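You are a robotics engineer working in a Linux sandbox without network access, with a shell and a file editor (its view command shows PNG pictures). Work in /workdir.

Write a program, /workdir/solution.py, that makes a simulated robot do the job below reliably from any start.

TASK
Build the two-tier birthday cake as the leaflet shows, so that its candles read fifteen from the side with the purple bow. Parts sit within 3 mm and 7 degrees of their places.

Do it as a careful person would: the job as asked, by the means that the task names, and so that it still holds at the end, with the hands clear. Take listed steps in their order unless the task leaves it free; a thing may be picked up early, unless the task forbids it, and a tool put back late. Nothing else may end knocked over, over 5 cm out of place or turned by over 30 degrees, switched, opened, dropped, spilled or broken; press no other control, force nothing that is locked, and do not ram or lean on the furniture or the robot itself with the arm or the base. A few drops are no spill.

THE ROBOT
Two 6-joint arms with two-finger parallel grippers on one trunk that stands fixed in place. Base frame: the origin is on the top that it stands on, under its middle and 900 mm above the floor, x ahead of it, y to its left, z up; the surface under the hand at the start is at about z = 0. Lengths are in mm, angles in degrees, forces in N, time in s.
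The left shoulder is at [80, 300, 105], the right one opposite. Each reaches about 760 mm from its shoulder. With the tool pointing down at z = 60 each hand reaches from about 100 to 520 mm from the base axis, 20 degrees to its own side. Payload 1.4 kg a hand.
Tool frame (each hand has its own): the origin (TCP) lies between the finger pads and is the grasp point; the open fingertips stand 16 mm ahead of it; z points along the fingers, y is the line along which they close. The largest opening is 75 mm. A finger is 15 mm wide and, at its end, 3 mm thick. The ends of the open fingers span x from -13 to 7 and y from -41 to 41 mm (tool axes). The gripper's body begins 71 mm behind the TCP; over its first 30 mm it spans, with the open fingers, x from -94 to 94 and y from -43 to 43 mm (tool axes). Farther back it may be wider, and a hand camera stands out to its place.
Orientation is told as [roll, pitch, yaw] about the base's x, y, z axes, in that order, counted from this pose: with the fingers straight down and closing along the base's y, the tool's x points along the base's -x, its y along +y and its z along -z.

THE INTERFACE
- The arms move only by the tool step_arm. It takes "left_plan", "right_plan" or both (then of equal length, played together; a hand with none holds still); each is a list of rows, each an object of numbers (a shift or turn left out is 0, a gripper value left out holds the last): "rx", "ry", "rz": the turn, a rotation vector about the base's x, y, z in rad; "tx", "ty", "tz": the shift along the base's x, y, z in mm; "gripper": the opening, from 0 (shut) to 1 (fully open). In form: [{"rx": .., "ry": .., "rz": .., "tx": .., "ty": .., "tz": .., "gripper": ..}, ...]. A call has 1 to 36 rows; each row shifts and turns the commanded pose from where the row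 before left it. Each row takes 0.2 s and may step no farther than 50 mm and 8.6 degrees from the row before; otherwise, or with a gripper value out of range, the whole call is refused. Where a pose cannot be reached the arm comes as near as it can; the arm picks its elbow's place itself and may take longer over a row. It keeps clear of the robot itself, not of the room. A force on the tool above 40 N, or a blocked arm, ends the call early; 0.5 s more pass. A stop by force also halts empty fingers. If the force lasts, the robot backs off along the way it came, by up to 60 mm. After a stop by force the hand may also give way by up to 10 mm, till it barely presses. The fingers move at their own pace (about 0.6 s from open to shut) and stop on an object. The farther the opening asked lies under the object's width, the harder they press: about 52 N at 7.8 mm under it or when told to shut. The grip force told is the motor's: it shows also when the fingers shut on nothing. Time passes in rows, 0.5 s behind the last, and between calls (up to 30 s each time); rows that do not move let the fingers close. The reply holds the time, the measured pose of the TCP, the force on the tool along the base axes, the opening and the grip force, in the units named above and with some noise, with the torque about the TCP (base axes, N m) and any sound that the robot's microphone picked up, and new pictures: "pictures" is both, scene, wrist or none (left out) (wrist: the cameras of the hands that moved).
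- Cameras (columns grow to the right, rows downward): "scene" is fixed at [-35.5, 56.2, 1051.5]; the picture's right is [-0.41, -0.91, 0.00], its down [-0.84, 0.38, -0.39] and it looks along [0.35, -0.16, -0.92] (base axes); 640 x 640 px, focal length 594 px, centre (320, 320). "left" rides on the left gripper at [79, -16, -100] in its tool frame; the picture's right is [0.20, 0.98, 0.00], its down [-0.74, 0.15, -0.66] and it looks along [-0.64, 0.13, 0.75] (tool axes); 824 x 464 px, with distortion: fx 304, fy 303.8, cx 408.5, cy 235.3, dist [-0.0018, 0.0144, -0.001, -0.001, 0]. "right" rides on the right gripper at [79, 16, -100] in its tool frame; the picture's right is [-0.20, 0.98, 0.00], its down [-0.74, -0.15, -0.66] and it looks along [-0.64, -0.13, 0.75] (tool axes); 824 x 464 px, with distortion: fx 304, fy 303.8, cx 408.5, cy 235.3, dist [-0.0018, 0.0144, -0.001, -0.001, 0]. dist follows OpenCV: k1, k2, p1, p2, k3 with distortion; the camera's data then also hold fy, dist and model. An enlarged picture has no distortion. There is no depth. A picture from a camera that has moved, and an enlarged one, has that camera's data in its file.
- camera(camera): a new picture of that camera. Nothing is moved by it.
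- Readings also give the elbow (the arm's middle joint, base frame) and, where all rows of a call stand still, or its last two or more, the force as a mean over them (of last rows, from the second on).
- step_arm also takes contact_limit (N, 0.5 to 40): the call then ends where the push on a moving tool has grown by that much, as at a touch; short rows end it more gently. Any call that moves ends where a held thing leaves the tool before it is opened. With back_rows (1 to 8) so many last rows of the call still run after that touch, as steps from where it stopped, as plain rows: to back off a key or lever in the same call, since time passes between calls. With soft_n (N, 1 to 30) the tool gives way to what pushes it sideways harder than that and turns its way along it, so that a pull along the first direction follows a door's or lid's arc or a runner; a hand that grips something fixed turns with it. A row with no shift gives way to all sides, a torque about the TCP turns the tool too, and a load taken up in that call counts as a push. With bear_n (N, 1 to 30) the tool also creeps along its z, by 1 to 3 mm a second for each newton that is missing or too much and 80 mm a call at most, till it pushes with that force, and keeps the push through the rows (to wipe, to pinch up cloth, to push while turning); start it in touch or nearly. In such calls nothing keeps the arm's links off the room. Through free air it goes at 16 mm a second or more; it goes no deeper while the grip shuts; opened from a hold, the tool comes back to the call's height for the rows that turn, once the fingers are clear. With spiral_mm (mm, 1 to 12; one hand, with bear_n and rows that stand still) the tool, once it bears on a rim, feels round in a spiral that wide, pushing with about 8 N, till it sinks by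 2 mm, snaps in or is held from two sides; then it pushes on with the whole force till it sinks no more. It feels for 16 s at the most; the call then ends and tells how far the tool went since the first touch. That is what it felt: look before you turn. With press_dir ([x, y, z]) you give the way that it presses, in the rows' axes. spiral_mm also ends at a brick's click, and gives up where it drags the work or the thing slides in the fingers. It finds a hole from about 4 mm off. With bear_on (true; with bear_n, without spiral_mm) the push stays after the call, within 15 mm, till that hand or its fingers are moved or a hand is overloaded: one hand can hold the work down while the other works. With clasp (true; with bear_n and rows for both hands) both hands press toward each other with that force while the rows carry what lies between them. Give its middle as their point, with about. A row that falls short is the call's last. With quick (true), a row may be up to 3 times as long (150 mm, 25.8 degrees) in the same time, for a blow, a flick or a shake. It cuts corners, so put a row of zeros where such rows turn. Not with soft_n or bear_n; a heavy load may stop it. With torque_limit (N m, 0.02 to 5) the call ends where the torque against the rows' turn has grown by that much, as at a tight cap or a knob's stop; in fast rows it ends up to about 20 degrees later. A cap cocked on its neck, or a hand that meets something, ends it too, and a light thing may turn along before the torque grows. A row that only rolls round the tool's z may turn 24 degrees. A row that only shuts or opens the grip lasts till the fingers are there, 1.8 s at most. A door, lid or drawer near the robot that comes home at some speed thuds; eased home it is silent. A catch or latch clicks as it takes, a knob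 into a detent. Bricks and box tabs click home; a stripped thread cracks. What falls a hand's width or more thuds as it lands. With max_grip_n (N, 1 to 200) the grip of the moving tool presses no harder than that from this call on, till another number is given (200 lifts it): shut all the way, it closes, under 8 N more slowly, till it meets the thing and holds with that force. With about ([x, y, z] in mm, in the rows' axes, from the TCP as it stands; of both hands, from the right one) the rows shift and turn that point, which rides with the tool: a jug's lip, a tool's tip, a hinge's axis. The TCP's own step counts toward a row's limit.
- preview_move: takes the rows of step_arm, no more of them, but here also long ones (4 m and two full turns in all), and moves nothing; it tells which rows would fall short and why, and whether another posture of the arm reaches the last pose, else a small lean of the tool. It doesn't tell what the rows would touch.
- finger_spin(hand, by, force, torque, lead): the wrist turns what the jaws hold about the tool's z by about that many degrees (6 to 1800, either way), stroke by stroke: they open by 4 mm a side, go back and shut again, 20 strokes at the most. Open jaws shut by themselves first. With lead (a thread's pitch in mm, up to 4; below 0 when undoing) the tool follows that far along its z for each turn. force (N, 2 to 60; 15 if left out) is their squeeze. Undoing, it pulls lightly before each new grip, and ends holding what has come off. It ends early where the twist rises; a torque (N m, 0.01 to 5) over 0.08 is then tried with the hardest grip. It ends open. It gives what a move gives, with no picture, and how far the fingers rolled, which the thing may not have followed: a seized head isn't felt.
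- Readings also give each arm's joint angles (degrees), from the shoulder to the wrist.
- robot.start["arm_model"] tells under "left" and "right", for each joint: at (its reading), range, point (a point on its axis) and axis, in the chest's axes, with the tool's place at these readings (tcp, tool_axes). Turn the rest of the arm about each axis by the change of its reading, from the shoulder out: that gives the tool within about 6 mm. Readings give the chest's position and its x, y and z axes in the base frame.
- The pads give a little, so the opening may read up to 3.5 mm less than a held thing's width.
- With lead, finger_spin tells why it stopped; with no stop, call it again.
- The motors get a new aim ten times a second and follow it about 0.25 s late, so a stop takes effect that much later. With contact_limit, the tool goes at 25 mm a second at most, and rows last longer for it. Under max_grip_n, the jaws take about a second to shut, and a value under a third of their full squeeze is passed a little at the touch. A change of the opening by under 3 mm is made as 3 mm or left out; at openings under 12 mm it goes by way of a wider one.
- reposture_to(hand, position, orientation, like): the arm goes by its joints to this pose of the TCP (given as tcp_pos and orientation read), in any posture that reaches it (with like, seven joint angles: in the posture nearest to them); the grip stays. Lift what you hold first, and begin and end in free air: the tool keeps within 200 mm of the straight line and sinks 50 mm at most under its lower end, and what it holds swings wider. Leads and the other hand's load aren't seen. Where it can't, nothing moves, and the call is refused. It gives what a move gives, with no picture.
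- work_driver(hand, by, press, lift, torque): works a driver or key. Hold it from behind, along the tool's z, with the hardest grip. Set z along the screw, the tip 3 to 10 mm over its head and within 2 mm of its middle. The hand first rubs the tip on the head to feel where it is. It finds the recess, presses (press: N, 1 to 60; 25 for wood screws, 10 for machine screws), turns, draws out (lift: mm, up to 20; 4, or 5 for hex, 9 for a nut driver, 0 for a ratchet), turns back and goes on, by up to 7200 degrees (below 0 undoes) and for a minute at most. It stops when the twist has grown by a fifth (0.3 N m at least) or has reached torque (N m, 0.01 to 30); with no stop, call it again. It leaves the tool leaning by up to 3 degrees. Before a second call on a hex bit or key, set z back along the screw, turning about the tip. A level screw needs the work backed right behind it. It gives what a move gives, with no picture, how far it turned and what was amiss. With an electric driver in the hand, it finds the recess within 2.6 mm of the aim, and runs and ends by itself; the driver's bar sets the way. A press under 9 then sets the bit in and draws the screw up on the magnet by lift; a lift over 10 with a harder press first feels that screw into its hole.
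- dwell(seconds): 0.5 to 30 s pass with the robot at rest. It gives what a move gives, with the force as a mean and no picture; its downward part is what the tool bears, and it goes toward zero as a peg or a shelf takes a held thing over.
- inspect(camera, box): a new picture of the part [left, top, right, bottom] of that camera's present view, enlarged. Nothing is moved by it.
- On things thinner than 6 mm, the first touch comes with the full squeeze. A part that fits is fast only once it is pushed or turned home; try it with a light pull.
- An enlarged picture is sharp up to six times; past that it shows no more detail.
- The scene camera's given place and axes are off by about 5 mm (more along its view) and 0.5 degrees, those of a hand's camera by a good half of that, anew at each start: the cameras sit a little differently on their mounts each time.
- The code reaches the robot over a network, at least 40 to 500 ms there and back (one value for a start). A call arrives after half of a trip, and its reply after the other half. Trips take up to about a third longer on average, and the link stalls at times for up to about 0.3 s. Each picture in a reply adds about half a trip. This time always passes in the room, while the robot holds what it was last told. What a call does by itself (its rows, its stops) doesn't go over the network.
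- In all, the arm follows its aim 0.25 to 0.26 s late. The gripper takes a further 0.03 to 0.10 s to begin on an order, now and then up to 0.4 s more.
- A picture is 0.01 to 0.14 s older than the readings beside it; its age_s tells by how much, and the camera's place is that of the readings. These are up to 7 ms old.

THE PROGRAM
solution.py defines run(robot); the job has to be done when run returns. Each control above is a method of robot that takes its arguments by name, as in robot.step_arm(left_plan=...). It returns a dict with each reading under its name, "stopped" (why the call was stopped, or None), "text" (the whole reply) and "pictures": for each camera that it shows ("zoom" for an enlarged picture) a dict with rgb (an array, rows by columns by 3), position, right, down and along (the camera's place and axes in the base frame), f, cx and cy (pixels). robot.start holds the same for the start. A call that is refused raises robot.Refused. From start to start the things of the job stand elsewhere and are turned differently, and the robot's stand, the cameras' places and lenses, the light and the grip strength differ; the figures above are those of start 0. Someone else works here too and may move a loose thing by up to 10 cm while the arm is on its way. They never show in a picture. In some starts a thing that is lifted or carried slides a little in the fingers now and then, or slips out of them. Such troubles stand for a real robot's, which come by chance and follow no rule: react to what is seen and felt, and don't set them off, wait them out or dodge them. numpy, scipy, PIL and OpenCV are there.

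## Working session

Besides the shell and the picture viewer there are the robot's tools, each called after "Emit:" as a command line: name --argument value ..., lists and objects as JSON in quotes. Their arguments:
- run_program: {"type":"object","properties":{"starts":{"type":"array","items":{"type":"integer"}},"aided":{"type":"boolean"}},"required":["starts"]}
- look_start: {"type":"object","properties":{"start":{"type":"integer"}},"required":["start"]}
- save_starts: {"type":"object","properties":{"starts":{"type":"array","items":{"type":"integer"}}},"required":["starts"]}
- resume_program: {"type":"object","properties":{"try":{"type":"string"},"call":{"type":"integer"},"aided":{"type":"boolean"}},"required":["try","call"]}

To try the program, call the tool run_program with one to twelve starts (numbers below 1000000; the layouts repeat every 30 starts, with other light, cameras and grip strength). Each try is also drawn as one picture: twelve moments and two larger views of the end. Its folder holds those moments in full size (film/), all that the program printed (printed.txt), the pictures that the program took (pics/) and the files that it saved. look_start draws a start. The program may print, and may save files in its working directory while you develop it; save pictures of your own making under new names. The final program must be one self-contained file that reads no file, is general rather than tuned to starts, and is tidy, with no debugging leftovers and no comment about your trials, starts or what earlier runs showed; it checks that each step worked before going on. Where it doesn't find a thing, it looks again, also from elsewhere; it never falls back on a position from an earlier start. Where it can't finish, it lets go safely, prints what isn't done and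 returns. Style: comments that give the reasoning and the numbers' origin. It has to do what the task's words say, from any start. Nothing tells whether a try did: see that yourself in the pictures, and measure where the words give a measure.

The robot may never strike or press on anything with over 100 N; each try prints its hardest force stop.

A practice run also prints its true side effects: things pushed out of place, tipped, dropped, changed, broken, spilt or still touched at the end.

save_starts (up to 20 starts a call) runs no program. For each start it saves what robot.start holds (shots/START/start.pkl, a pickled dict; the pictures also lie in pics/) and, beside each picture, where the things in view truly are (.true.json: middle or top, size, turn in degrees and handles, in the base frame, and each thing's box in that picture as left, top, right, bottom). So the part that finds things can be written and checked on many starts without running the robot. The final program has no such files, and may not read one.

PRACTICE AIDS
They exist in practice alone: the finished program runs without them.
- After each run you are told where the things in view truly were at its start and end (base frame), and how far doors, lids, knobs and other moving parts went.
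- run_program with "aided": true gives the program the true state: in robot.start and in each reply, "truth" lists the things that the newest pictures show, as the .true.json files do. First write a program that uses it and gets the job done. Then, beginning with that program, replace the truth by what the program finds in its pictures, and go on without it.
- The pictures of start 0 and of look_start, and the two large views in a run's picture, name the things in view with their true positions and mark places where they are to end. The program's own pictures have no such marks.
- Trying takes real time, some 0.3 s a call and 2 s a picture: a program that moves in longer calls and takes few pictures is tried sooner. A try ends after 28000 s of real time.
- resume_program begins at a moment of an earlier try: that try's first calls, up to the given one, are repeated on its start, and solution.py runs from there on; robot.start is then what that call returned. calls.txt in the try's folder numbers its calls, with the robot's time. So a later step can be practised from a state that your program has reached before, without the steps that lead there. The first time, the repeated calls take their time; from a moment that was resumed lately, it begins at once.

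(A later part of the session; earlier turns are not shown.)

```bash
cd /workdir && ls && ls src exp tmp | head -120 && wc -l src/*.py && cat exp/y1.py
```

```text
__pycache__
build
build.py
cal0.py
cal1.py
cm.py
dv.py
ed.py
exp
fitk.py
g0.py
jl.py
kin0.py
lg.py
log.txt
mont.py
pics
rect.py
rp.py
runs
shots
solution.py
src
src_bak_026
src_bak_027
src_bak_1430
src_bak_1600
start0
surv.py
tmp
tr.py
exp:
ba.py
cap.py
m1.py
noroses.py
t1.py
t10.py
t11.py
t12.py
t13.py
t14.py
t15.py
t16.py
t17.py
t18.py
t19.py
t2.py
t20.py
t21.py
t22.py
t23.py
t24.py
t25.py
t26.py
t3.py
t4.py
t5.py
t6.py
t7.py
t8.py
t9.py
tail.py
x1.py
x2.py
x3.py
x4.py
x5.py
x6.py
x7.py
x8.py
y1.py

src:
a_geo.py
b_shapes.py
c_vision.py
d_find.py
e_plan.py
e_take.py
f_move.py
g_look.py
g_put.py
h_job.py

tmp:
a.png
a15.png
a3.png
b.png
ba.pkl
c5.py
ds_017_start84.pkl
ds_017_start85.pkl
ds_017_start86.pkl
ds_017_start87.pkl
ds_017_start88.pkl
ds_017_start89.pkl
ds_017_start90.pkl
ds_017_start91.pkl
ds_017_start92.pkl
ds_017_start93.pkl
ds_017_start94.pkl
ds_017_start95.pkl
e1.py
e2.py
e3.py
e4.py
ev.py
ev2.py
ev3.py
ev4.py
f1.py
fe.py
fe_017_start84.pkl
fe_017_start85.pkl
fe_017_start86.pkl
fe_017_start87.pkl
fe_017_start88.pkl
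fe_017_start89.pkl
fe_017_start90.pkl
fe_017_start91.pkl
fe_017_start92.pkl
fe_017_start93.pkl
fe_017_start94.pkl
fe_017_start95.pkl
fr.npy
fr0.py
fr1.py
fr2.py
fs3.py
fsc.py
fsc2.py
gs.py
gs2.py
gs3.py
gs4.py
gx.py
h1.py
lat.py
m0.png
m1.png
m2.png
m3.png
m4.png
mkds.py
names.py
nr
nr.py
nr2.py
nr3.py
   180 src/a_geo.py
   238 src/b_shapes.py
   462 src/c_vision.py
   347 src/d_find.py
   180 src/e_plan.py
   231 src/e_take.py
   289 src/f_move.py
   237 src/g_look.py
   131 src/g_put.py
   289 src/h_job.py
  2584 total

SURVEY.pop('left')
Q=[[(10.9,200,1)],[(8.5,6,1),(None,9.5,1)],[(0,7.9,2)],[(8.5,200,1)]]
def _run(robot):
    Lookout.find_bow=lambda *a:None
    cv=Lookout.cover;Lookout.cover=lambda self,lo,hi,n:cv(self,lo,hi,2) if lo[1]<-600 else None
    fm=Lookout.find_missing;Lookout.find_missing=lambda self,lo,hi:fm(self,(110,-620,lo[2]),(400,-100,hi[2]))
    job=Job(robot);job.eyes.survey();w=job.world;rig=job.rig;h='right';arm=job.arms[h];checkpoint(job)
    c=w.named(CANDLES['candle 5'])[0];g=Grips.of(c.shape)
    p=best_grip(c,h,g,pick_costs(w,h,c,g,c.T)+np.where(g.width==12,0,50)[:,None]);print(fplan(p))
    def tool(b): return c.T@p.grip@pose((0,0,-b))
    rig.go(h,w.readings_for(h,tool(BACK)),26);W=np.diag([1,1,.7,25,25,25])
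    for b in (BACK/2,0):
        job.eyes.look(h,c);arm.slide(tool(b),26);arm.settle(tool(b),np.zeros(3),W,1.5,3)
    for k in range(28):
        t=''
        with contextlib.suppress(Setback): arm.send(np.zeros((1,6)),15.5+(k//4)*(k%4!=0 and k%4!=3)*.8,max_grip_n=200)
        t+=f'{arm.state.width} '
        for ask,most,n in Q[k%4]:
            t+=f" |{'' if ask is None else ask},{most}"
            for i in range(n+1):
                t0=LOG.t
                try: arm.send(np.zeros((1,6)),None if i else ask,**({} if i else dict(max_grip_n=most)))
                except Setback: t+='!'
                t+=f' {arm.state.width}/{arm.squeeze:.1f}'+('' if i else f'@{LOG.t-t0:.1f}')
        print('SHUT',k%4,t)
    arm.send(np.zeros((3,6)),26,max_grip_n=200);arm.slide(tool(BACK));print('end')
```

```bash
cd /workdir && cat src/f_move.py
```

```text
# ---------------------------------------------------------------- moving

class Setback(Exception):
    """A step did not work. What follows is to look again and plan anew."""


class Astray(Setback):
    """A thing is not where or how it was thought to be."""

    def __init__(self, thing, message):
        super().__init__(message)
        self.thing = thing


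# Fitted to the differences between aims and readings. A joint yields by SAG for each N m of a
# load, and by OWN_SAG for each N m of the arm's weight. It stays put till its aim is ahead by
# FRICTION, and by BINDING more for each N m that it bears.
SAG = np.array([0.7, 0.55, 0.7, 4.2, 5.0, 0]) * DEG
OWN_SAG = np.array([0, 0.03, 0.03, 0, 0.4, 0]) * DEG
FRICTION = np.array([0.36, 0.28, 0.2, 0.66, 0.58, 0.66]) * DEG
BINDING = np.array([0, 0.12, 0.15, 0.38, 1.15, 0]) * DEG
JOINT_SETS = [list(s) for n in (1, 2, 3, 6) for s in itertools.combinations(range(6), n)]


def tool_reading(reply, hand):
    R = Rotation.from_euler("xyz", reply[hand + "_orientation"], degrees=True).as_matrix()
    return pose(reply[hand + "_tcp_pos"], R @ TOOL_DOWN)


def steps_of(poses):
    """The shifts and turns, in the base's axes, that lead from each pose to the next."""
    turns = Rotation.from_matrix(poses[1:, :3, :3] @ poses[:-1, :3, :3].transpose(0, 2, 1)).as_rotvec()
    return np.hstack([np.diff(poses[:, :3, 3], axis=0), turns])


def rows_of(steps):
    return [dict(zip(("tx", "ty", "tz", "rx", "ry", "rz"), map(float, step))) for step in steps]


def rows_needed(steps):
    """In rows of 47 mm and 8.2 degrees: a little under the interface's limits."""
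    return np.maximum(np.linalg.norm(steps[:, :3], axis=1) / 47, np.linalg.norm(steps[:, 3:], axis=1) / (8.2 * DEG))


class Arm:
    """One arm: it turns wanted joint readings into rows, and makes up for the joints' friction."""

    def __init__(self, rig, hand):
        self.rig, self.hand, self.aim = rig, hand, tool_reading(rig.robot.start, hand)
        self.lead, self.travel, self.squeeze = np.zeros(6), np.zeros(6), 0.0
        self.extra = np.zeros((2, 6))      # each joint's sag and friction beyond the model's, as learned on the spot

    @property
    def load(self):
        return sum(MASS[t.shape] for t in self.rig.world.things if t.hand == self.hand)

    @property
    def state(self):
        return self.rig.world.arms[self.hand]

    @property
    def tool(self):
        return self.rig.world.tool(self.hand)

    def send(self, steps, width=None, **options):
        for first in range(0, len(steps), 36):
            rows = rows_of(steps[first:first + 36])
            if width is not None:
                rows[0]["gripper"] = float(np.clip(width / 75, 0, 1))
            reply = self.rig.robot.step_arm(**{self.hand + "_plan": rows}, **options)
            self.rig.read(reply)
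            if reply["stopped"] or "out of reach" in reply["text"]:
                self.take_bearings(reply)
                raise Setback(f"the {self.hand} arm stopped: {reply['stopped'] or 'out of reach'}")

    def take_bearings(self, reply):
        """After a stop the aim is the measured pose. After a shortfall it has to be made so."""
        self.aim, self.lead, self.extra = tool_reading(reply, self.hand), np.zeros(6), np.zeros((2, 6))
        if not reply["stopped"]:
            self.rig.world.shunned[self.hand].append(self.state.q)
            with contextlib.suppress(self.rig.robot.Refused):
                self.rig.read(self.rig.robot.reposture_to(
                    hand=self.hand, position=reply[self.hand + "_tcp_pos"], orientation=reply[self.hand + "_orientation"],
                    like=reply[self.hand + "_joint angles"]))

    def follow(self, path, width=None):
        """Goes through readings, a row for each, with each joint's aim ahead by its friction."""
        aims, before = [], self.state.q
        for q in path:
            self.lead = np.clip(self.lead + (q - before) / (0.1 * DEG), -1, 1)
            self.travel = np.clip(self.travel + (q - before) / (0.5 * DEG), -1, 1)
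            own, whole = weight_torques(q, 0), weight_torques(q, self.load)
            friction = FRICTION + BINDING * np.abs(whole) + self.extra[1]
            aim = q + friction * self.lead - SAG * (whole - own) - OWN_SAG * own + self.extra[0]
            aims.append(np.clip(aim, JOINT_MIN + DEG, JOINT_MAX - DEG))
            before = q
        poses = np.concatenate([self.aim[None], forward(self.hand, np.array(aims))])
        steps = steps_of(poses)
        parts = np.maximum(np.ceil(rows_needed(steps)), 1).astype(int)
        self.aim = poses[-1]
        self.send(np.vstack([np.repeat(steps / parts[:, None], parts, axis=0), np.zeros((1, 6))]), width)

    def path_along(self, legs, pace=1.0):
        """A route's readings row by row, easing into and out of each leg so that no corner is cut."""
        path = []
        for leg in legs:
            count = max(1.5 * rows_needed(steps_of(forward(self.hand, leg))).max() * (len(leg) - 1),
                        np.abs(leg[-1] - leg[0]).max() / (8 * DEG))
            u = np.linspace(0, 1, int(count / pace) + 3)[1:]
            at = (u - 0.5 * np.sin(2 * np.pi * u) / (2 * np.pi)) * (len(leg) - 1)
            path.append(np.array([np.interp(at, range(len(leg)), joint) for joint in leg.T]).T)
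        return np.vstack(path)

    def first_barred(self, path):
        """Asks the robot, which has its own idea of how near an arm may come to the rest of it.

        Gives the first posture that it would not reach, or None.
        """
        path = path[np.linspace(0, len(path) - 1, min(len(path), 36)).astype(int)]
        rows = rows_of(steps_of(np.concatenate([self.aim[None], forward(self.hand, path)])))
        try:
            short = re.search(r"fall short: row (\d+)", self.rig.robot.preview_move(**{self.hand + "_plan": rows})["text"])
        except self.rig.robot.Refused:
            return None
        return path[int(short[1]) - 1] if short else None

    def readings_for(self, tool):
        """The readings at a nearby pose of the tool, with the play that the way there takes up."""
        world, q = self.rig.world, self.state.q
        for _ in range(2):
            q = world.readings_for(self.hand, tool, self.load,
                                   np.clip(self.travel + (q - self.state.q) / (0.5 * DEG), -1, 1), 1)
        return q

    def slide(self, goal, width=None, step=9.0, anyhow=False):
        """Takes the tool straight to a pose, `step` mm a row; the other arm makes way if need be.

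        anyhow: for a retreat, which is made as far as the joints' limits allow.
        """
        start = self.tool
        twist = to_twist(inv(start) @ goal)
        count = int(max(np.linalg.norm(twist[:3]), 200 * np.linalg.norm(twist[3:])) / step) + 1
        path = self.readings_for(start @ from_twist(np.linspace(0, 1, count + 1)[1:, None] * twist))
        if not anyhow and joint_room(path).min() < min(joint_room(self.state.q), 0) - DEG:
            raise Setback(f"the {self.hand} arm would pass a joint's limit")
        path = np.clip(path, JOINT_MIN + DEG, JOINT_MAX - DEG)
        if self.first_barred(path) is not None:
            with contextlib.suppress(Setback):
                self.rig.make_way(OTHER[self.hand])
        self.follow(path, width)

    def shift_joints(self, change):
        """Moves some joints a little; gives what they fell short by. The others are eased, so that they stay."""
        wanted, moved = self.state.q + change, change != 0
        self.lead = np.where(moved, np.sign(change), 0.3 * self.lead)
        self.follow([wanted])
        return (wanted - self.state.q) * moved

    def effects(self, point):
        """6 x 6: how each joint shifts a point of the tool and turns the tool, in the base's axes."""
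        return joint_twists(self.hand, self.rig.world.true_joints(self.hand, self.state), pose(apply(self.tool, point[None])[0]))

    def settle(self, goal, point, weights, within, tries):
        """Corrects the tool's pose till the weighted miss of a point on it is `within` of its goal.

        A joint that is moved lands some 0.2 degrees off, so the fewest that will do are moved.
        """
        for left in range(tries, -1, -1):
            miss = weights @ steps_of(np.array([self.tool @ pose(point), goal @ pose(point)]))[0]
            if np.linalg.norm(miss) < within or not left:
                return np.linalg.norm(miss)
            J, changes = weights @ self.effects(point), np.zeros((len(JOINT_SETS), 6))
            least, most = np.minimum(JOINT_MIN + 2 * DEG - self.state.q, 0), np.maximum(JOINT_MAX - 2 * DEG - self.state.q, 0)
            for change, joints in zip(changes, JOINT_SETS):
                change[joints] = np.linalg.solve(J[:, joints].T @ J[:, joints] + 100 * np.eye(len(joints)), J[:, joints].T @ miss)
            changes = np.clip(changes, least, most)
            expected = ((changes @ J.T - miss) ** 2).sum(1) + (0.12 * DEG) ** 2 * (changes != 0) @ (J ** 2).sum(0)
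            change = changes[expected.argmin()]
            short = np.clip(self.shift_joints(change), -0.8 * DEG, 0.8 * DEG)
            self.extra = np.clip(self.extra + [0.35 * short, 0.15 * short * np.sign(change)],
                                 np.array([[-1.5], [-0.3]]) * DEG, np.array([[1.5], [0.6]]) * DEG)

    def dip(self, point, drop):
        """Lowers a point of the tool by the shoulder alone, so that the other joints' friction keeps the aim true."""
        self.shift_joints(np.eye(6)[1] * -drop / self.effects(point)[2, 1])

    def poke(self, goal, tip, lever, within):
        """Dips a held part's tip 6 mm past its goal at a hole's mouth, from 5.5 mm above.

        What counts is the miss that is left where the shoulder's arc comes down to the goal's
        height. lever: how far from the tip a turn's error tells.
        """
        arc, mouth = self.effects(tip)[:, 1], apply(goal, tip[None])[0]
        arc = arc / arc[2]
        weights = np.diag([1, 1, 0, lever, lever, lever]) @ (np.eye(6) - np.outer(arc, np.eye(6)[2]))
        weights[2, 2] = 0.12
        self.settle(pose(mouth) @ from_twist(5.5 * arc) @ pose(-mouth) @ goal, tip, weights, within, 8)
        self.dip(tip, apply(self.tool, tip[None])[0, 2] - mouth[2] + 6)

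    def open_to(self, width):
        self.send(np.zeros((2, 6)), width)

    def shut(self):
        self.send(np.zeros((6, 6)), 0, max_grip_n=25)

    def shut_gently(self):
        """Grips the small cake's dowel. That takes 4.5 N, at which it is 10 mm thick; from 7 N on it is dented.

        The limit on the force is passed at the touch, so the fingers come from close by, slowly, and
        are sent no farther than the cake bears. They hold with two thirds of the last limit. Where the
        dowel does not give at once, it would do so later in a jerk: then the fingers begin anew.
        """
        def is_calm(order):
            self.send(np.zeros((1, 6)), **order)
            return self.state.width < 10.85 and (self.state.width > 9.4 or self.squeeze < 12)

        for _ in range(8):
            self.open_to(15.5)
            with contextlib.suppress(Setback):
                if all(map(is_calm, [{"width": 8.5, "max_grip_n": 6}, {}, {}, {}, {"max_grip_n": 9.5}, {}, {}])):
                    return
        self.open_to(15.5)

    def holds(self):
        return self.state.width > 0.8 and self.squeeze > 1.5


class Rig:
    """Both arms with their cameras, and the filter that they feed."""

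    def __init__(self, robot):
        self.robot, self.arms = robot, {}
        self.world = World({hand: ArmState(inverse(hand, tool_reading(robot.start, hand)), np.zeros(6),
                                           robot.start[hand + "_gripper_width"]) for hand in HANDS})
        self.arms = {hand: Arm(self, hand) for hand in HANDS}
        self.views = [View(hand, robot.start["pictures"][hand], self.world.arms) for hand in HANDS]

    def read(self, reply):
        for hand, arm in self.arms.items():
            arm.squeeze = reply[hand + "_finger_force"]
            self.world.arm_moved(hand, ArmState(inverse(hand, tool_reading(reply, hand)), arm.travel,
                                                reply[hand + "_gripper_width"], arm.load))

    def picture(self, hand):
        # A row that stands still lets the arm come to rest, and gives readings along with the picture.
        reply = self.robot.step_arm(**{hand + "_plan": [{"tx": 0}]}, pictures="wrist")
        self.read(reply)
        self.views = self.views[-35:] + [View(hand, reply["pictures"][hand], self.world.arms)]
        return self.views[-1]

    def space(self, hand, extra=()):
        other = OTHER[hand]
        return Space(self.world, hand, others=[self.world.arm_solids(other, self.world.arms[other]), *extra])

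    def go(self, hand, q, width=None, extra=(), ask=True):
        """Takes an arm to readings q by a clear route. With `ask`, the other arm makes way if need be."""
        arm = self.arms[hand]
        level = any(t.hand == hand and t.shape is SMALL_CAKE for t in self.world.things)
        wide, alone = max(arm.state.width, width or 0), Space(self.world, hand, others=list(extra))
        start = np.clip(arm.state.q, USEFUL_MIN + 2.5 * DEG, JOINT_MAX - 2.5 * DEG)
        for attempt in range(4):
            if ask and (attempt or self.space(hand, extra).gap(q[None], wide)[0] < alone.gap(q[None], wide, MARGIN)[0] - 2):
                self.make_way(OTHER[hand], [*extra, self.world.arm_solids(hand, ArmState(q, 0, wide))], extra)
            space = self.space(hand, extra)
            legs = (level_route(space, wide, *self.world.chain_at(hand, np.array([start, q]), space.load)[0]) if level
                    else route(space, wide, start, q))
            if legs is not None:
                path = arm.path_along(legs, 0.5 if level else 1)
                if (barred := arm.first_barred(path)) is None:
                    arm.extra = np.zeros((2, 6))
                    return arm.follow(path, width)
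                self.world.shunned[hand].append(barred)
            elif attempt or not ask:
                break
        self.world.shunned[hand] += [q] * ask
        raise Setback(f"no clear route for the {hand} arm")

    def make_way(self, hand, clear_of=(), extra=()):
        """Parks an empty hand, farther out if the first place is too near to these solids."""
        state = self.world.arms[hand]
        park = PARKS[hand][Space(self.world, hand, others=list(clear_of)).gap(PARKS[hand], state.width, 50).argmax()]
        if not any(t.hand == hand for t in self.world.things) and np.abs(state.q - park).max() > 5 * DEG:
            self.go(hand, park, extra=extra, ask=False)

    def stand_back(self):
        """Parks both hands. One may be in the other's way, so each has two goes."""
        for hand in HANDS * 2:
            with contextlib.suppress(Setback):
                self.make_way(hand)
```

```bash
cd /workdir && grep -h SHUT runs/028_start209/log.txt | sort -k3,3 -s | cut -c1-200; echo; grep -h SHUT runs/028_start190/log.txt | sort -k3,3 -s| cut -c1-200; cat exp/tail.py
```

```text
[44 t108 c23] SHUT 0 15.3  |10.9,200 11.4/23.2@0.8 11.4/23.6
[49 t114 c23] SHUT 1 15.3  |8.5,6 11.4/21.5@1.2 11.4/21.2 |,9.5 11.4/20.9@0.8 11.4/20.3
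[53 t118 c23] SHUT 2 15.3  |0,7.9 11.4/21.4@1.2 11.4/20.9 11.4/20.9
[56 t120 c23] SHUT 3 15.6  |8.5,200 11.4/24.1@0.8 11.4/23.8
[59 t122 c23] SHUT 0 15.3  |10.9,200 11.7/7.8@0.8 11.7/8.3
[64 t127 c23] SHUT 1 16.9  |8.5,6 11.7/6.4@1.7 11.7/6.5 |,9.5 11.7/6.3@0.7 11.7/6.4
[68 t131 c23] SHUT 2 15.9  |0,7.9 11.4/19.9@1.2 11.4/19.8 11.4/19.6
[71 t134 c23] SHUT 3 15.6  |8.5,200 11.4/23.6@0.9 11.4/24.3
[74 t136 c23] SHUT 0 15.3  |10.9,200 11.7/7.5@0.8 11.7/7.8
[79 t141 c23] SHUT 1 16.9  |8.5,6 11.7/6.6@1.7 11.7/6.2 |,9.5 11.7/6.8@0.7 11.7/6.9
[83 t145 c23] SHUT 2 16.9  |0,7.9 11.7/6.3@1.1 11.7/5.4 11.7/6.1
[86 t147 c23] SHUT 3 15.9  |8.5,200 11.4/21.2@0.8 11.4/21.7
[89 t150 c23] SHUT 0 15.3  |10.9,200 11.7/7.6@0.9 11.7/7.8
[94 t154 c23] SHUT 1 17.7  |8.5,6 11.7/5.8@1.1 11.7/5.4 |,9.5 11.7/6.0@0.8 11.7/6.0
[98 t157 c23] SHUT 2 17.7  |0,7.9 11.7/5.9@1.1 11.7/5.3 11.7/5.8
[101 t160 c23] SHUT 3 15.9  |8.5,200 11.4/22.0@1.4 11.4/22.2
[104 t163 c23] SHUT 0 15.3  |10.9,200 11.7/7.7@0.9 11.7/7.7
[109 t167 c23] SHUT 1 18.7  |8.5,6 11.2/34.4@1.2 11.7/6.7 |,9.5 11.7/6.3@0.8 11.7/6.8
[113 t171 c24] SHUT 2 18.7  |0,7.9 11.4/20.3@1.3 11.4/19.9 11.4/20.3
[116 t174 c24] SHUT 3 15.6  |8.5,200 11.4/23.7@1.0 11.4/24.4
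[119 t177 c24] SHUT 0 15.3  |10.9,200 11.7/8.0@0.9 11.7/7.3
[124 t182 c24] SHUT 1 19.8  |8.5,6 11.7/6.1@1.4 11.7/6.3 |,9.5 11.7/5.8@0.7 11.7/6.3
[128 t185 c24] SHUT 2 19.8  |0,7.9 11.7/5.4@1.2 11.7/6.1 11.7/5.8
[131 t188 c24] SHUT 3 15.9  |8.5,200 11.4/21.6@0.8 11.4/21.6
[134 t191 c24] SHUT 0 15.3  |10.9,200 11.7/7.9@0.8 11.7/7.5
[139 t195 c24] SHUT 1 20.8  |8.5,6 11.4/20.7@1.4 11.4/20.3 |,9.5 11.4/19.8@0.8 11.4/20.4
[143 t199 c24] SHUT 2 20.5  |0,7.9 11.7/6.9@1.4 11.7/7.1 11.7/7.4
[146 t202 c24] SHUT 3 15.9  |8.5,200 11.4/22.2@1.0 11.4/21.9

[44 t119 c21] SHUT 0 15.0  |10.9,200 11.6/21.8@1.1 11.6/21.3
[49 t124 c21] SHUT 1 15.6  |8.5,6 11.6/22.0@1.2 11.6/21.9 |,9.5 11.6/21.8@0.8 11.6/21.6
[53 t128 c22] SHUT 2 15.6  |0,7.9 11.8/7.4@1.6 11.8/7.0 11.8/7.4
[56 t131 c22] SHUT 3 15.8  |8.5,200 11.4/27.0@0.9 11.4/27.1
[59 t134 c22] SHUT 0 15.4  |10.9,200 11.8/8.1@0.9 11.8/7.9
[64 t138 c22] SHUT 1 16.7  |8.5,6 11.8/7.0@1.7 11.8/6.6 |,9.5 11.8/7.6@0.8 11.8/6.5
[68 t142 c22] SHUT 2 15.8  |0,7.9 11.6/20.9@1.2 11.6/21.2 11.6/21.0
[71 t145 c22] SHUT 3 15.6  |8.5,200 11.2/35.7@1.2 11.2/36.6
[74 t148 c22] SHUT 0 15.4  |10.9,200 11.6/21.9@0.9 11.6/21.7
[79 t152 c22] SHUT 1 17.5  |8.5,6 11.8/7.6@1.1 11.8/7.6 |,9.5 11.8/7.6@0.8 11.8/7.9
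[83 t156 c22] SHUT 2 16.7  |0,7.9 11.6/21.0@1.2 11.6/21.8 11.6/21.6
[86 t158 c22] SHUT 3 15.6  |8.5,200 11.2/30.8@0.8 11.2/31.2
[89 t161 c22] SHUT 0 15.4  |10.9,200 11.6/22.4@1.2 11.6/22.6
[94 t166 c22] SHUT 1 17.5  |8.5,6 11.8/8.0@1.1 11.8/8.0 |,9.5 11.8/7.9@0.8 11.8/8.1
[98 t169 c22] SHUT 2 17.9  |0,7.9 11.6/20.7@1.2 11.6/20.8 11.6/20.1
[101 t173 c22] SHUT 3 15.6  |8.5,200 11.2/36.3@1.2 11.2/36.4
[104 t175 c22] SHUT 0 15.4  |10.9,200 11.6/21.8@0.9 11.6/21.8
[109 t180 c22] SHUT 1 18.4  |8.5,6 11.6/20.9@1.4 11.6/21.3 |,9.5 11.6/21.2@0.8 11.6/21.1
[113 t184 c22] SHUT 2 18.4  |0,7.9 11.6/21.2@1.4 11.6/21.4 11.6/21.2
[116 t187 c22] SHUT 3 15.6  |8.5,200 11.2/36.9@1.2 11.2/37.0
[119 t189 c22] SHUT 0 15.4  |10.9,200 11.6/21.0@0.8 11.6/21.0
[124 t194 c22] SHUT 1 19.6  |8.5,6 11.8/7.4@1.9 11.8/7.2 |,9.5 11.8/6.6@0.8 11.8/7.5
[128 t199 c22] SHUT 2 19.8  |0,7.9 11.8/12.1@1.4 11.8/11.7 11.8/12.1
[131 t202 c22] SHUT 3 15.8  |8.5,200 11.2/35.5@1.4 11.2/35.4
[134 t205 c22] SHUT 0 15.4  |10.9,200 11.6/22.6@1.2 11.6/22.4
[139 t209 c22] SHUT 1 20.5  |8.5,6 11.8/7.9@1.4 11.8/8.4 |,9.5 11.8/7.8@0.7 11.8/7.7
[143 t213 c22] SHUT 2 20.7  |0,7.9 11.6/20.8@1.4 11.6/20.5 11.6/20.6
[146 t216 c22] SHUT 3 15.6  |8.5,200 11.4/27.3@1.9 11.4/27.4


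# ======================================================== development tail
import os, pickle, time, traceback, builtins, sys
NAMES={'pillar':'white cake pillar','red rose':'red rose pick','yellow rose':'yellow rose pick','crown':'gold crown topper','candle 1':'purple one candle','candle 5':'purple five candle','small cake':'small pink cake','large cake':'large pink cake'}
np.set_printoptions(linewidth=200,suppress=True,precision=2)
class Log:
    def __init__(s,robot): s.r=robot;s.start=robot.start;s.Refused=robot.Refused;s.L=[('start',{},s.slim(robot.start))];s.t=robot.start['time'];s.n0=0;s.truth=[]
    def slim(s,r): return dict(r,pictures={c:{k:v for k,v in p.items() if k!='rgb'} for c,p in r['pictures'].items()})
    def __getattr__(s,n):
        if n.startswith('__'): raise AttributeError(n)
        def f(**k):
            r=getattr(s.r,n)(**k);s.L.append((n,k,s.slim(r)));s.t=r.get('time',s.t)
            if r['pictures']: s.truth=r.get('truth',[]);s.npic=s.__dict__.get('npic',0)+1
            return r
        return f
LOG=None;T_CAP=3000
def print(*a):
    with open('log.txt','a') as f: builtins.print(f'[{len(LOG.L)-1+LOG.n0} t{LOG.t:.0f} c{time.process_time():.0f}]',*a,file=f)
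SHAPES={x.name:x for x in (BIG_CAKE,LEAFLET,*BOARDS.values(),*STATIONS,BOTTLE)}
CLASSES={c.__name__:c for c in (Job,Lookout,Place,Rig,Arm,World,Thing,View,ArmState,Plan,Solids,Lines)}
class Pk(pickle.Pickler):
    def persistent_id(s,o):
        if isinstance(o,Shape): return 'S'+o.name
        if isinstance(o,Log): return 'R'
        if isinstance(o,type) and CLASSES.get(o.__name__) is o: return 'C'+o.__name__
class Un(pickle.Unpickler):
    def persistent_load(s,p): return SHAPES[p[1:]] if p[0]=='S' else CLASSES[p[1:]] if p[0]=='C' else LOG
def dump(o,f):
    with open(f,'wb') as h: Pk(h).dump(o)
def checkpoint(job):
    n=len(LOG.L)-1+LOG.n0;v=job.rig.views;job.rig.views=v[-2:];dump(job,f'ck{n}.pkl');job.rig.views=v;print('checkpoint',n)
_measure=World.measure
SEEN=[]
def measure(self,view,thing,guess=None,need=0.5):
    l=_measure(self,view,thing,guess,need)
    if getattr(view,'verbose',False) and thing.shape.name in NAMES:
        T=self.where(thing,view.arms);c=(T@thing.shape.middle)[:3,3];tt=[t for t in getattr(view,'truth',[]) if t['name']==NAMES[thing.shape.name]];e=''
        if tt:
            t=min(tt,key=lambda t:np.linalg.norm(c-t['centre']));e=f"err {(c-t['centre']).round(1)} tilt {np.arccos(min(1,T[2,2]))/DEG:.0f}/{t['tilt']}"
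        if l is not None and (thing.shape is not BIG_CAKE or l.share<.65):
            print('  see',view.hand[0],thing.shape.name,thing.hand or '',f'{l.share:.2f} n{l.count}/{l.whole} s{l.surprise:.1f}',(l.twist*[1,1,1,57,57,57]).round(1),e)
            if thing.shape is not BIG_CAKE and (l.share<.75 or thing.shape is SMALL_CAKE and (thing.hand or c[2]>150)): save_crop(view,l)
    return l
def save_crop(view,l,size=200):
    lo=l.pixels.min(0);hi=l.pixels.max(0);c=(lo+hi)/2;w=(hi-lo).max()*.65+14;s=size/(2*w)
    M=np.array([[s,0,size/2-s*c[0]],[0,s,size/2-s*c[1]]]);im=cv2.warpAffine(view.rgb,M,(size,size),flags=cv2.INTER_CUBIC)
    for p,t in zip(l.pixels,l.trust):
        a=M@np.r_[p,1];cv2.circle(im,(int(a[0]*16),int(a[1]*16)),13,(0,255,0) if t>.6 else (255,0,255),-1,cv2.LINE_AA,4)
    os.makedirs('crops',exist_ok=True);cv2.imwrite(f'crops/{len(LOG.L)-1+LOG.n0:04d}_{len(os.listdir("crops")):03d}_{view.hand[0]}_{l.share*100:.0f}.jpg',im[...,::-1])
World.measure=measure
_look=Lookout.look
def look(self,hand,*things):
    p=self.rig.picture
    def picture(h):
        v=p(h);v.verbose=True;v.truth=LOG.truth;return v
    self.rig.picture=picture
    try: return _look(self,hand,*things)
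    finally: del self.rig.picture
Lookout.look=look
def traced(owner,name,fmt):
    f=getattr(owner,name) if owner else globals()[name]
    def g(*a,**k):
        t=time.process_time();r=f(*a,**k);print(name,fmt(r,*a),f'({time.process_time()-t:.0f}s)');return r
    setattr(owner,name,g) if owner else globals().__setitem__(name,g)
def leanof(T): return f"lean {np.arccos(np.clip(-T[2,2],-1,1))/DEG:.0f}"
def fplan(p,*a): return f"{p.thing.shape.name} {p.hand} cost {p.cost:.1f} w{p.width:.0f} z{p.grip[2,3]:.0f} {leanof(p.grip)} at {None if p.at is None else p.at[:3,3].round()}" if p.hand else 'none'
traced(None,'plan_pick',lambda p,*a:fplan(p)+(f" from {p.thing.T[:3,3].round()} tilt {np.arccos(p.thing.T[2,2])/DEG:.0f}" if p.hand else ''));traced(None,'plan_held',fplan)
traced(Lookout,'find_missing',lambda r,*a:[(t.shape.name,round(float(t.score),2),(t.T@t.shape.middle)[:3,3].round().astype(int).tolist(),round(np.arccos(np.clip(t.T[2,2],-1,1))/DEG)) for t in r])
traced(Arm,'shut',lambda r,arm,*a:(arm.state.width,arm.squeeze));traced(Arm,'shut_gently',lambda r,arm,*a:(arm.state.width,arm.squeeze))
traced(Arm,'poke',lambda r,arm,goal,tip,*a:((apply(arm.tool,tip[None])-apply(goal,tip[None]))[0].round(1),LOG.L[-1][2][arm.hand+'_force']))
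traced(Lookout,'gauge',lambda r,e,t,h,sp,*b:(''.join(sorted(c[0] for c in r)) or 'FAIL')+(' doubt %.2f'%e.world.tip_doubt(t,b[0]) if b else ''));traced(Lookout,'refind',lambda r,e,t,*a:round(float(rate(t,r)[0]),2));traced(Lookout,'seek',lambda r,e,t:t.shape.name);traced(Fitting,'change_side',lambda r,*a:r)
_let_go=Job.let_go
def let_go(self,thing):
    print('let go',(inv(self.seat(self.aim))@self.world.where(thing))[:3,3].round(1),LOG.L[-1][2][thing.hand+'_force']);_let_go(self,thing)
Job.let_go=let_go
_sits=Job.sits
def sits(self,place,thing):
    off=inv(self.seat(place)@thing.shape.middle)@self.world.where(thing)@thing.shape.middle;r=_sits(self,place,thing)
    if np.linalg.norm(off[:3,3])<20: print('sits',thing.shape.name,r,off[:3,3].round(1),'tilt %.1f'%(angle_between(off[:3,2],UP)/DEG),'' if thing.shape.round else 'yaw %.1f'%(to_twist(off)[5]/DEG))
    return r
Job.sits=sits
_may=Arm.first_barred
def may(self,path):
    r=_may(self,path)
    if r is not None: print('refused',self.hand,(r/DEG).round(),LOG.L[-1][2]['text'].split('(')[-1][:80])
    return r
Arm.first_barred=may
_fill=Job.fill
def fill(self,*a):
    if LOG.t>T_CAP: raise TimeoutError('time cap')
    checkpoint(self);return _fill(self,*a)
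Job.fill=fill
_Sb=Setback.__init__
def sb(self,*a):
    Exception.__init__(self,*a);print('SETBACK',*a)
Setback.__init__=sb
_run=run
def run(robot):
    global LOG
    LOG=Log(robot)
    try:
        if RESUME:
            LOG.n0=RESUME[1];job=Un(open(f'/workdir/runs/{RESUME[0]}/ck{RESUME[1]}.pkl','rb')).load();print('done',job.build());job.stand_clear()
        else: _run(LOG)
    except Exception: print(traceback.format_exc());builtins.print(traceback.format_exc()[-300:])
    finally:
        pickle.dump(LOG.L,open('log.pkl','wb'))
        t=open('log.txt').read();builtins.print(t.split('\n')[-2][:100],'| setbacks',t.count('SETBACK'))
```

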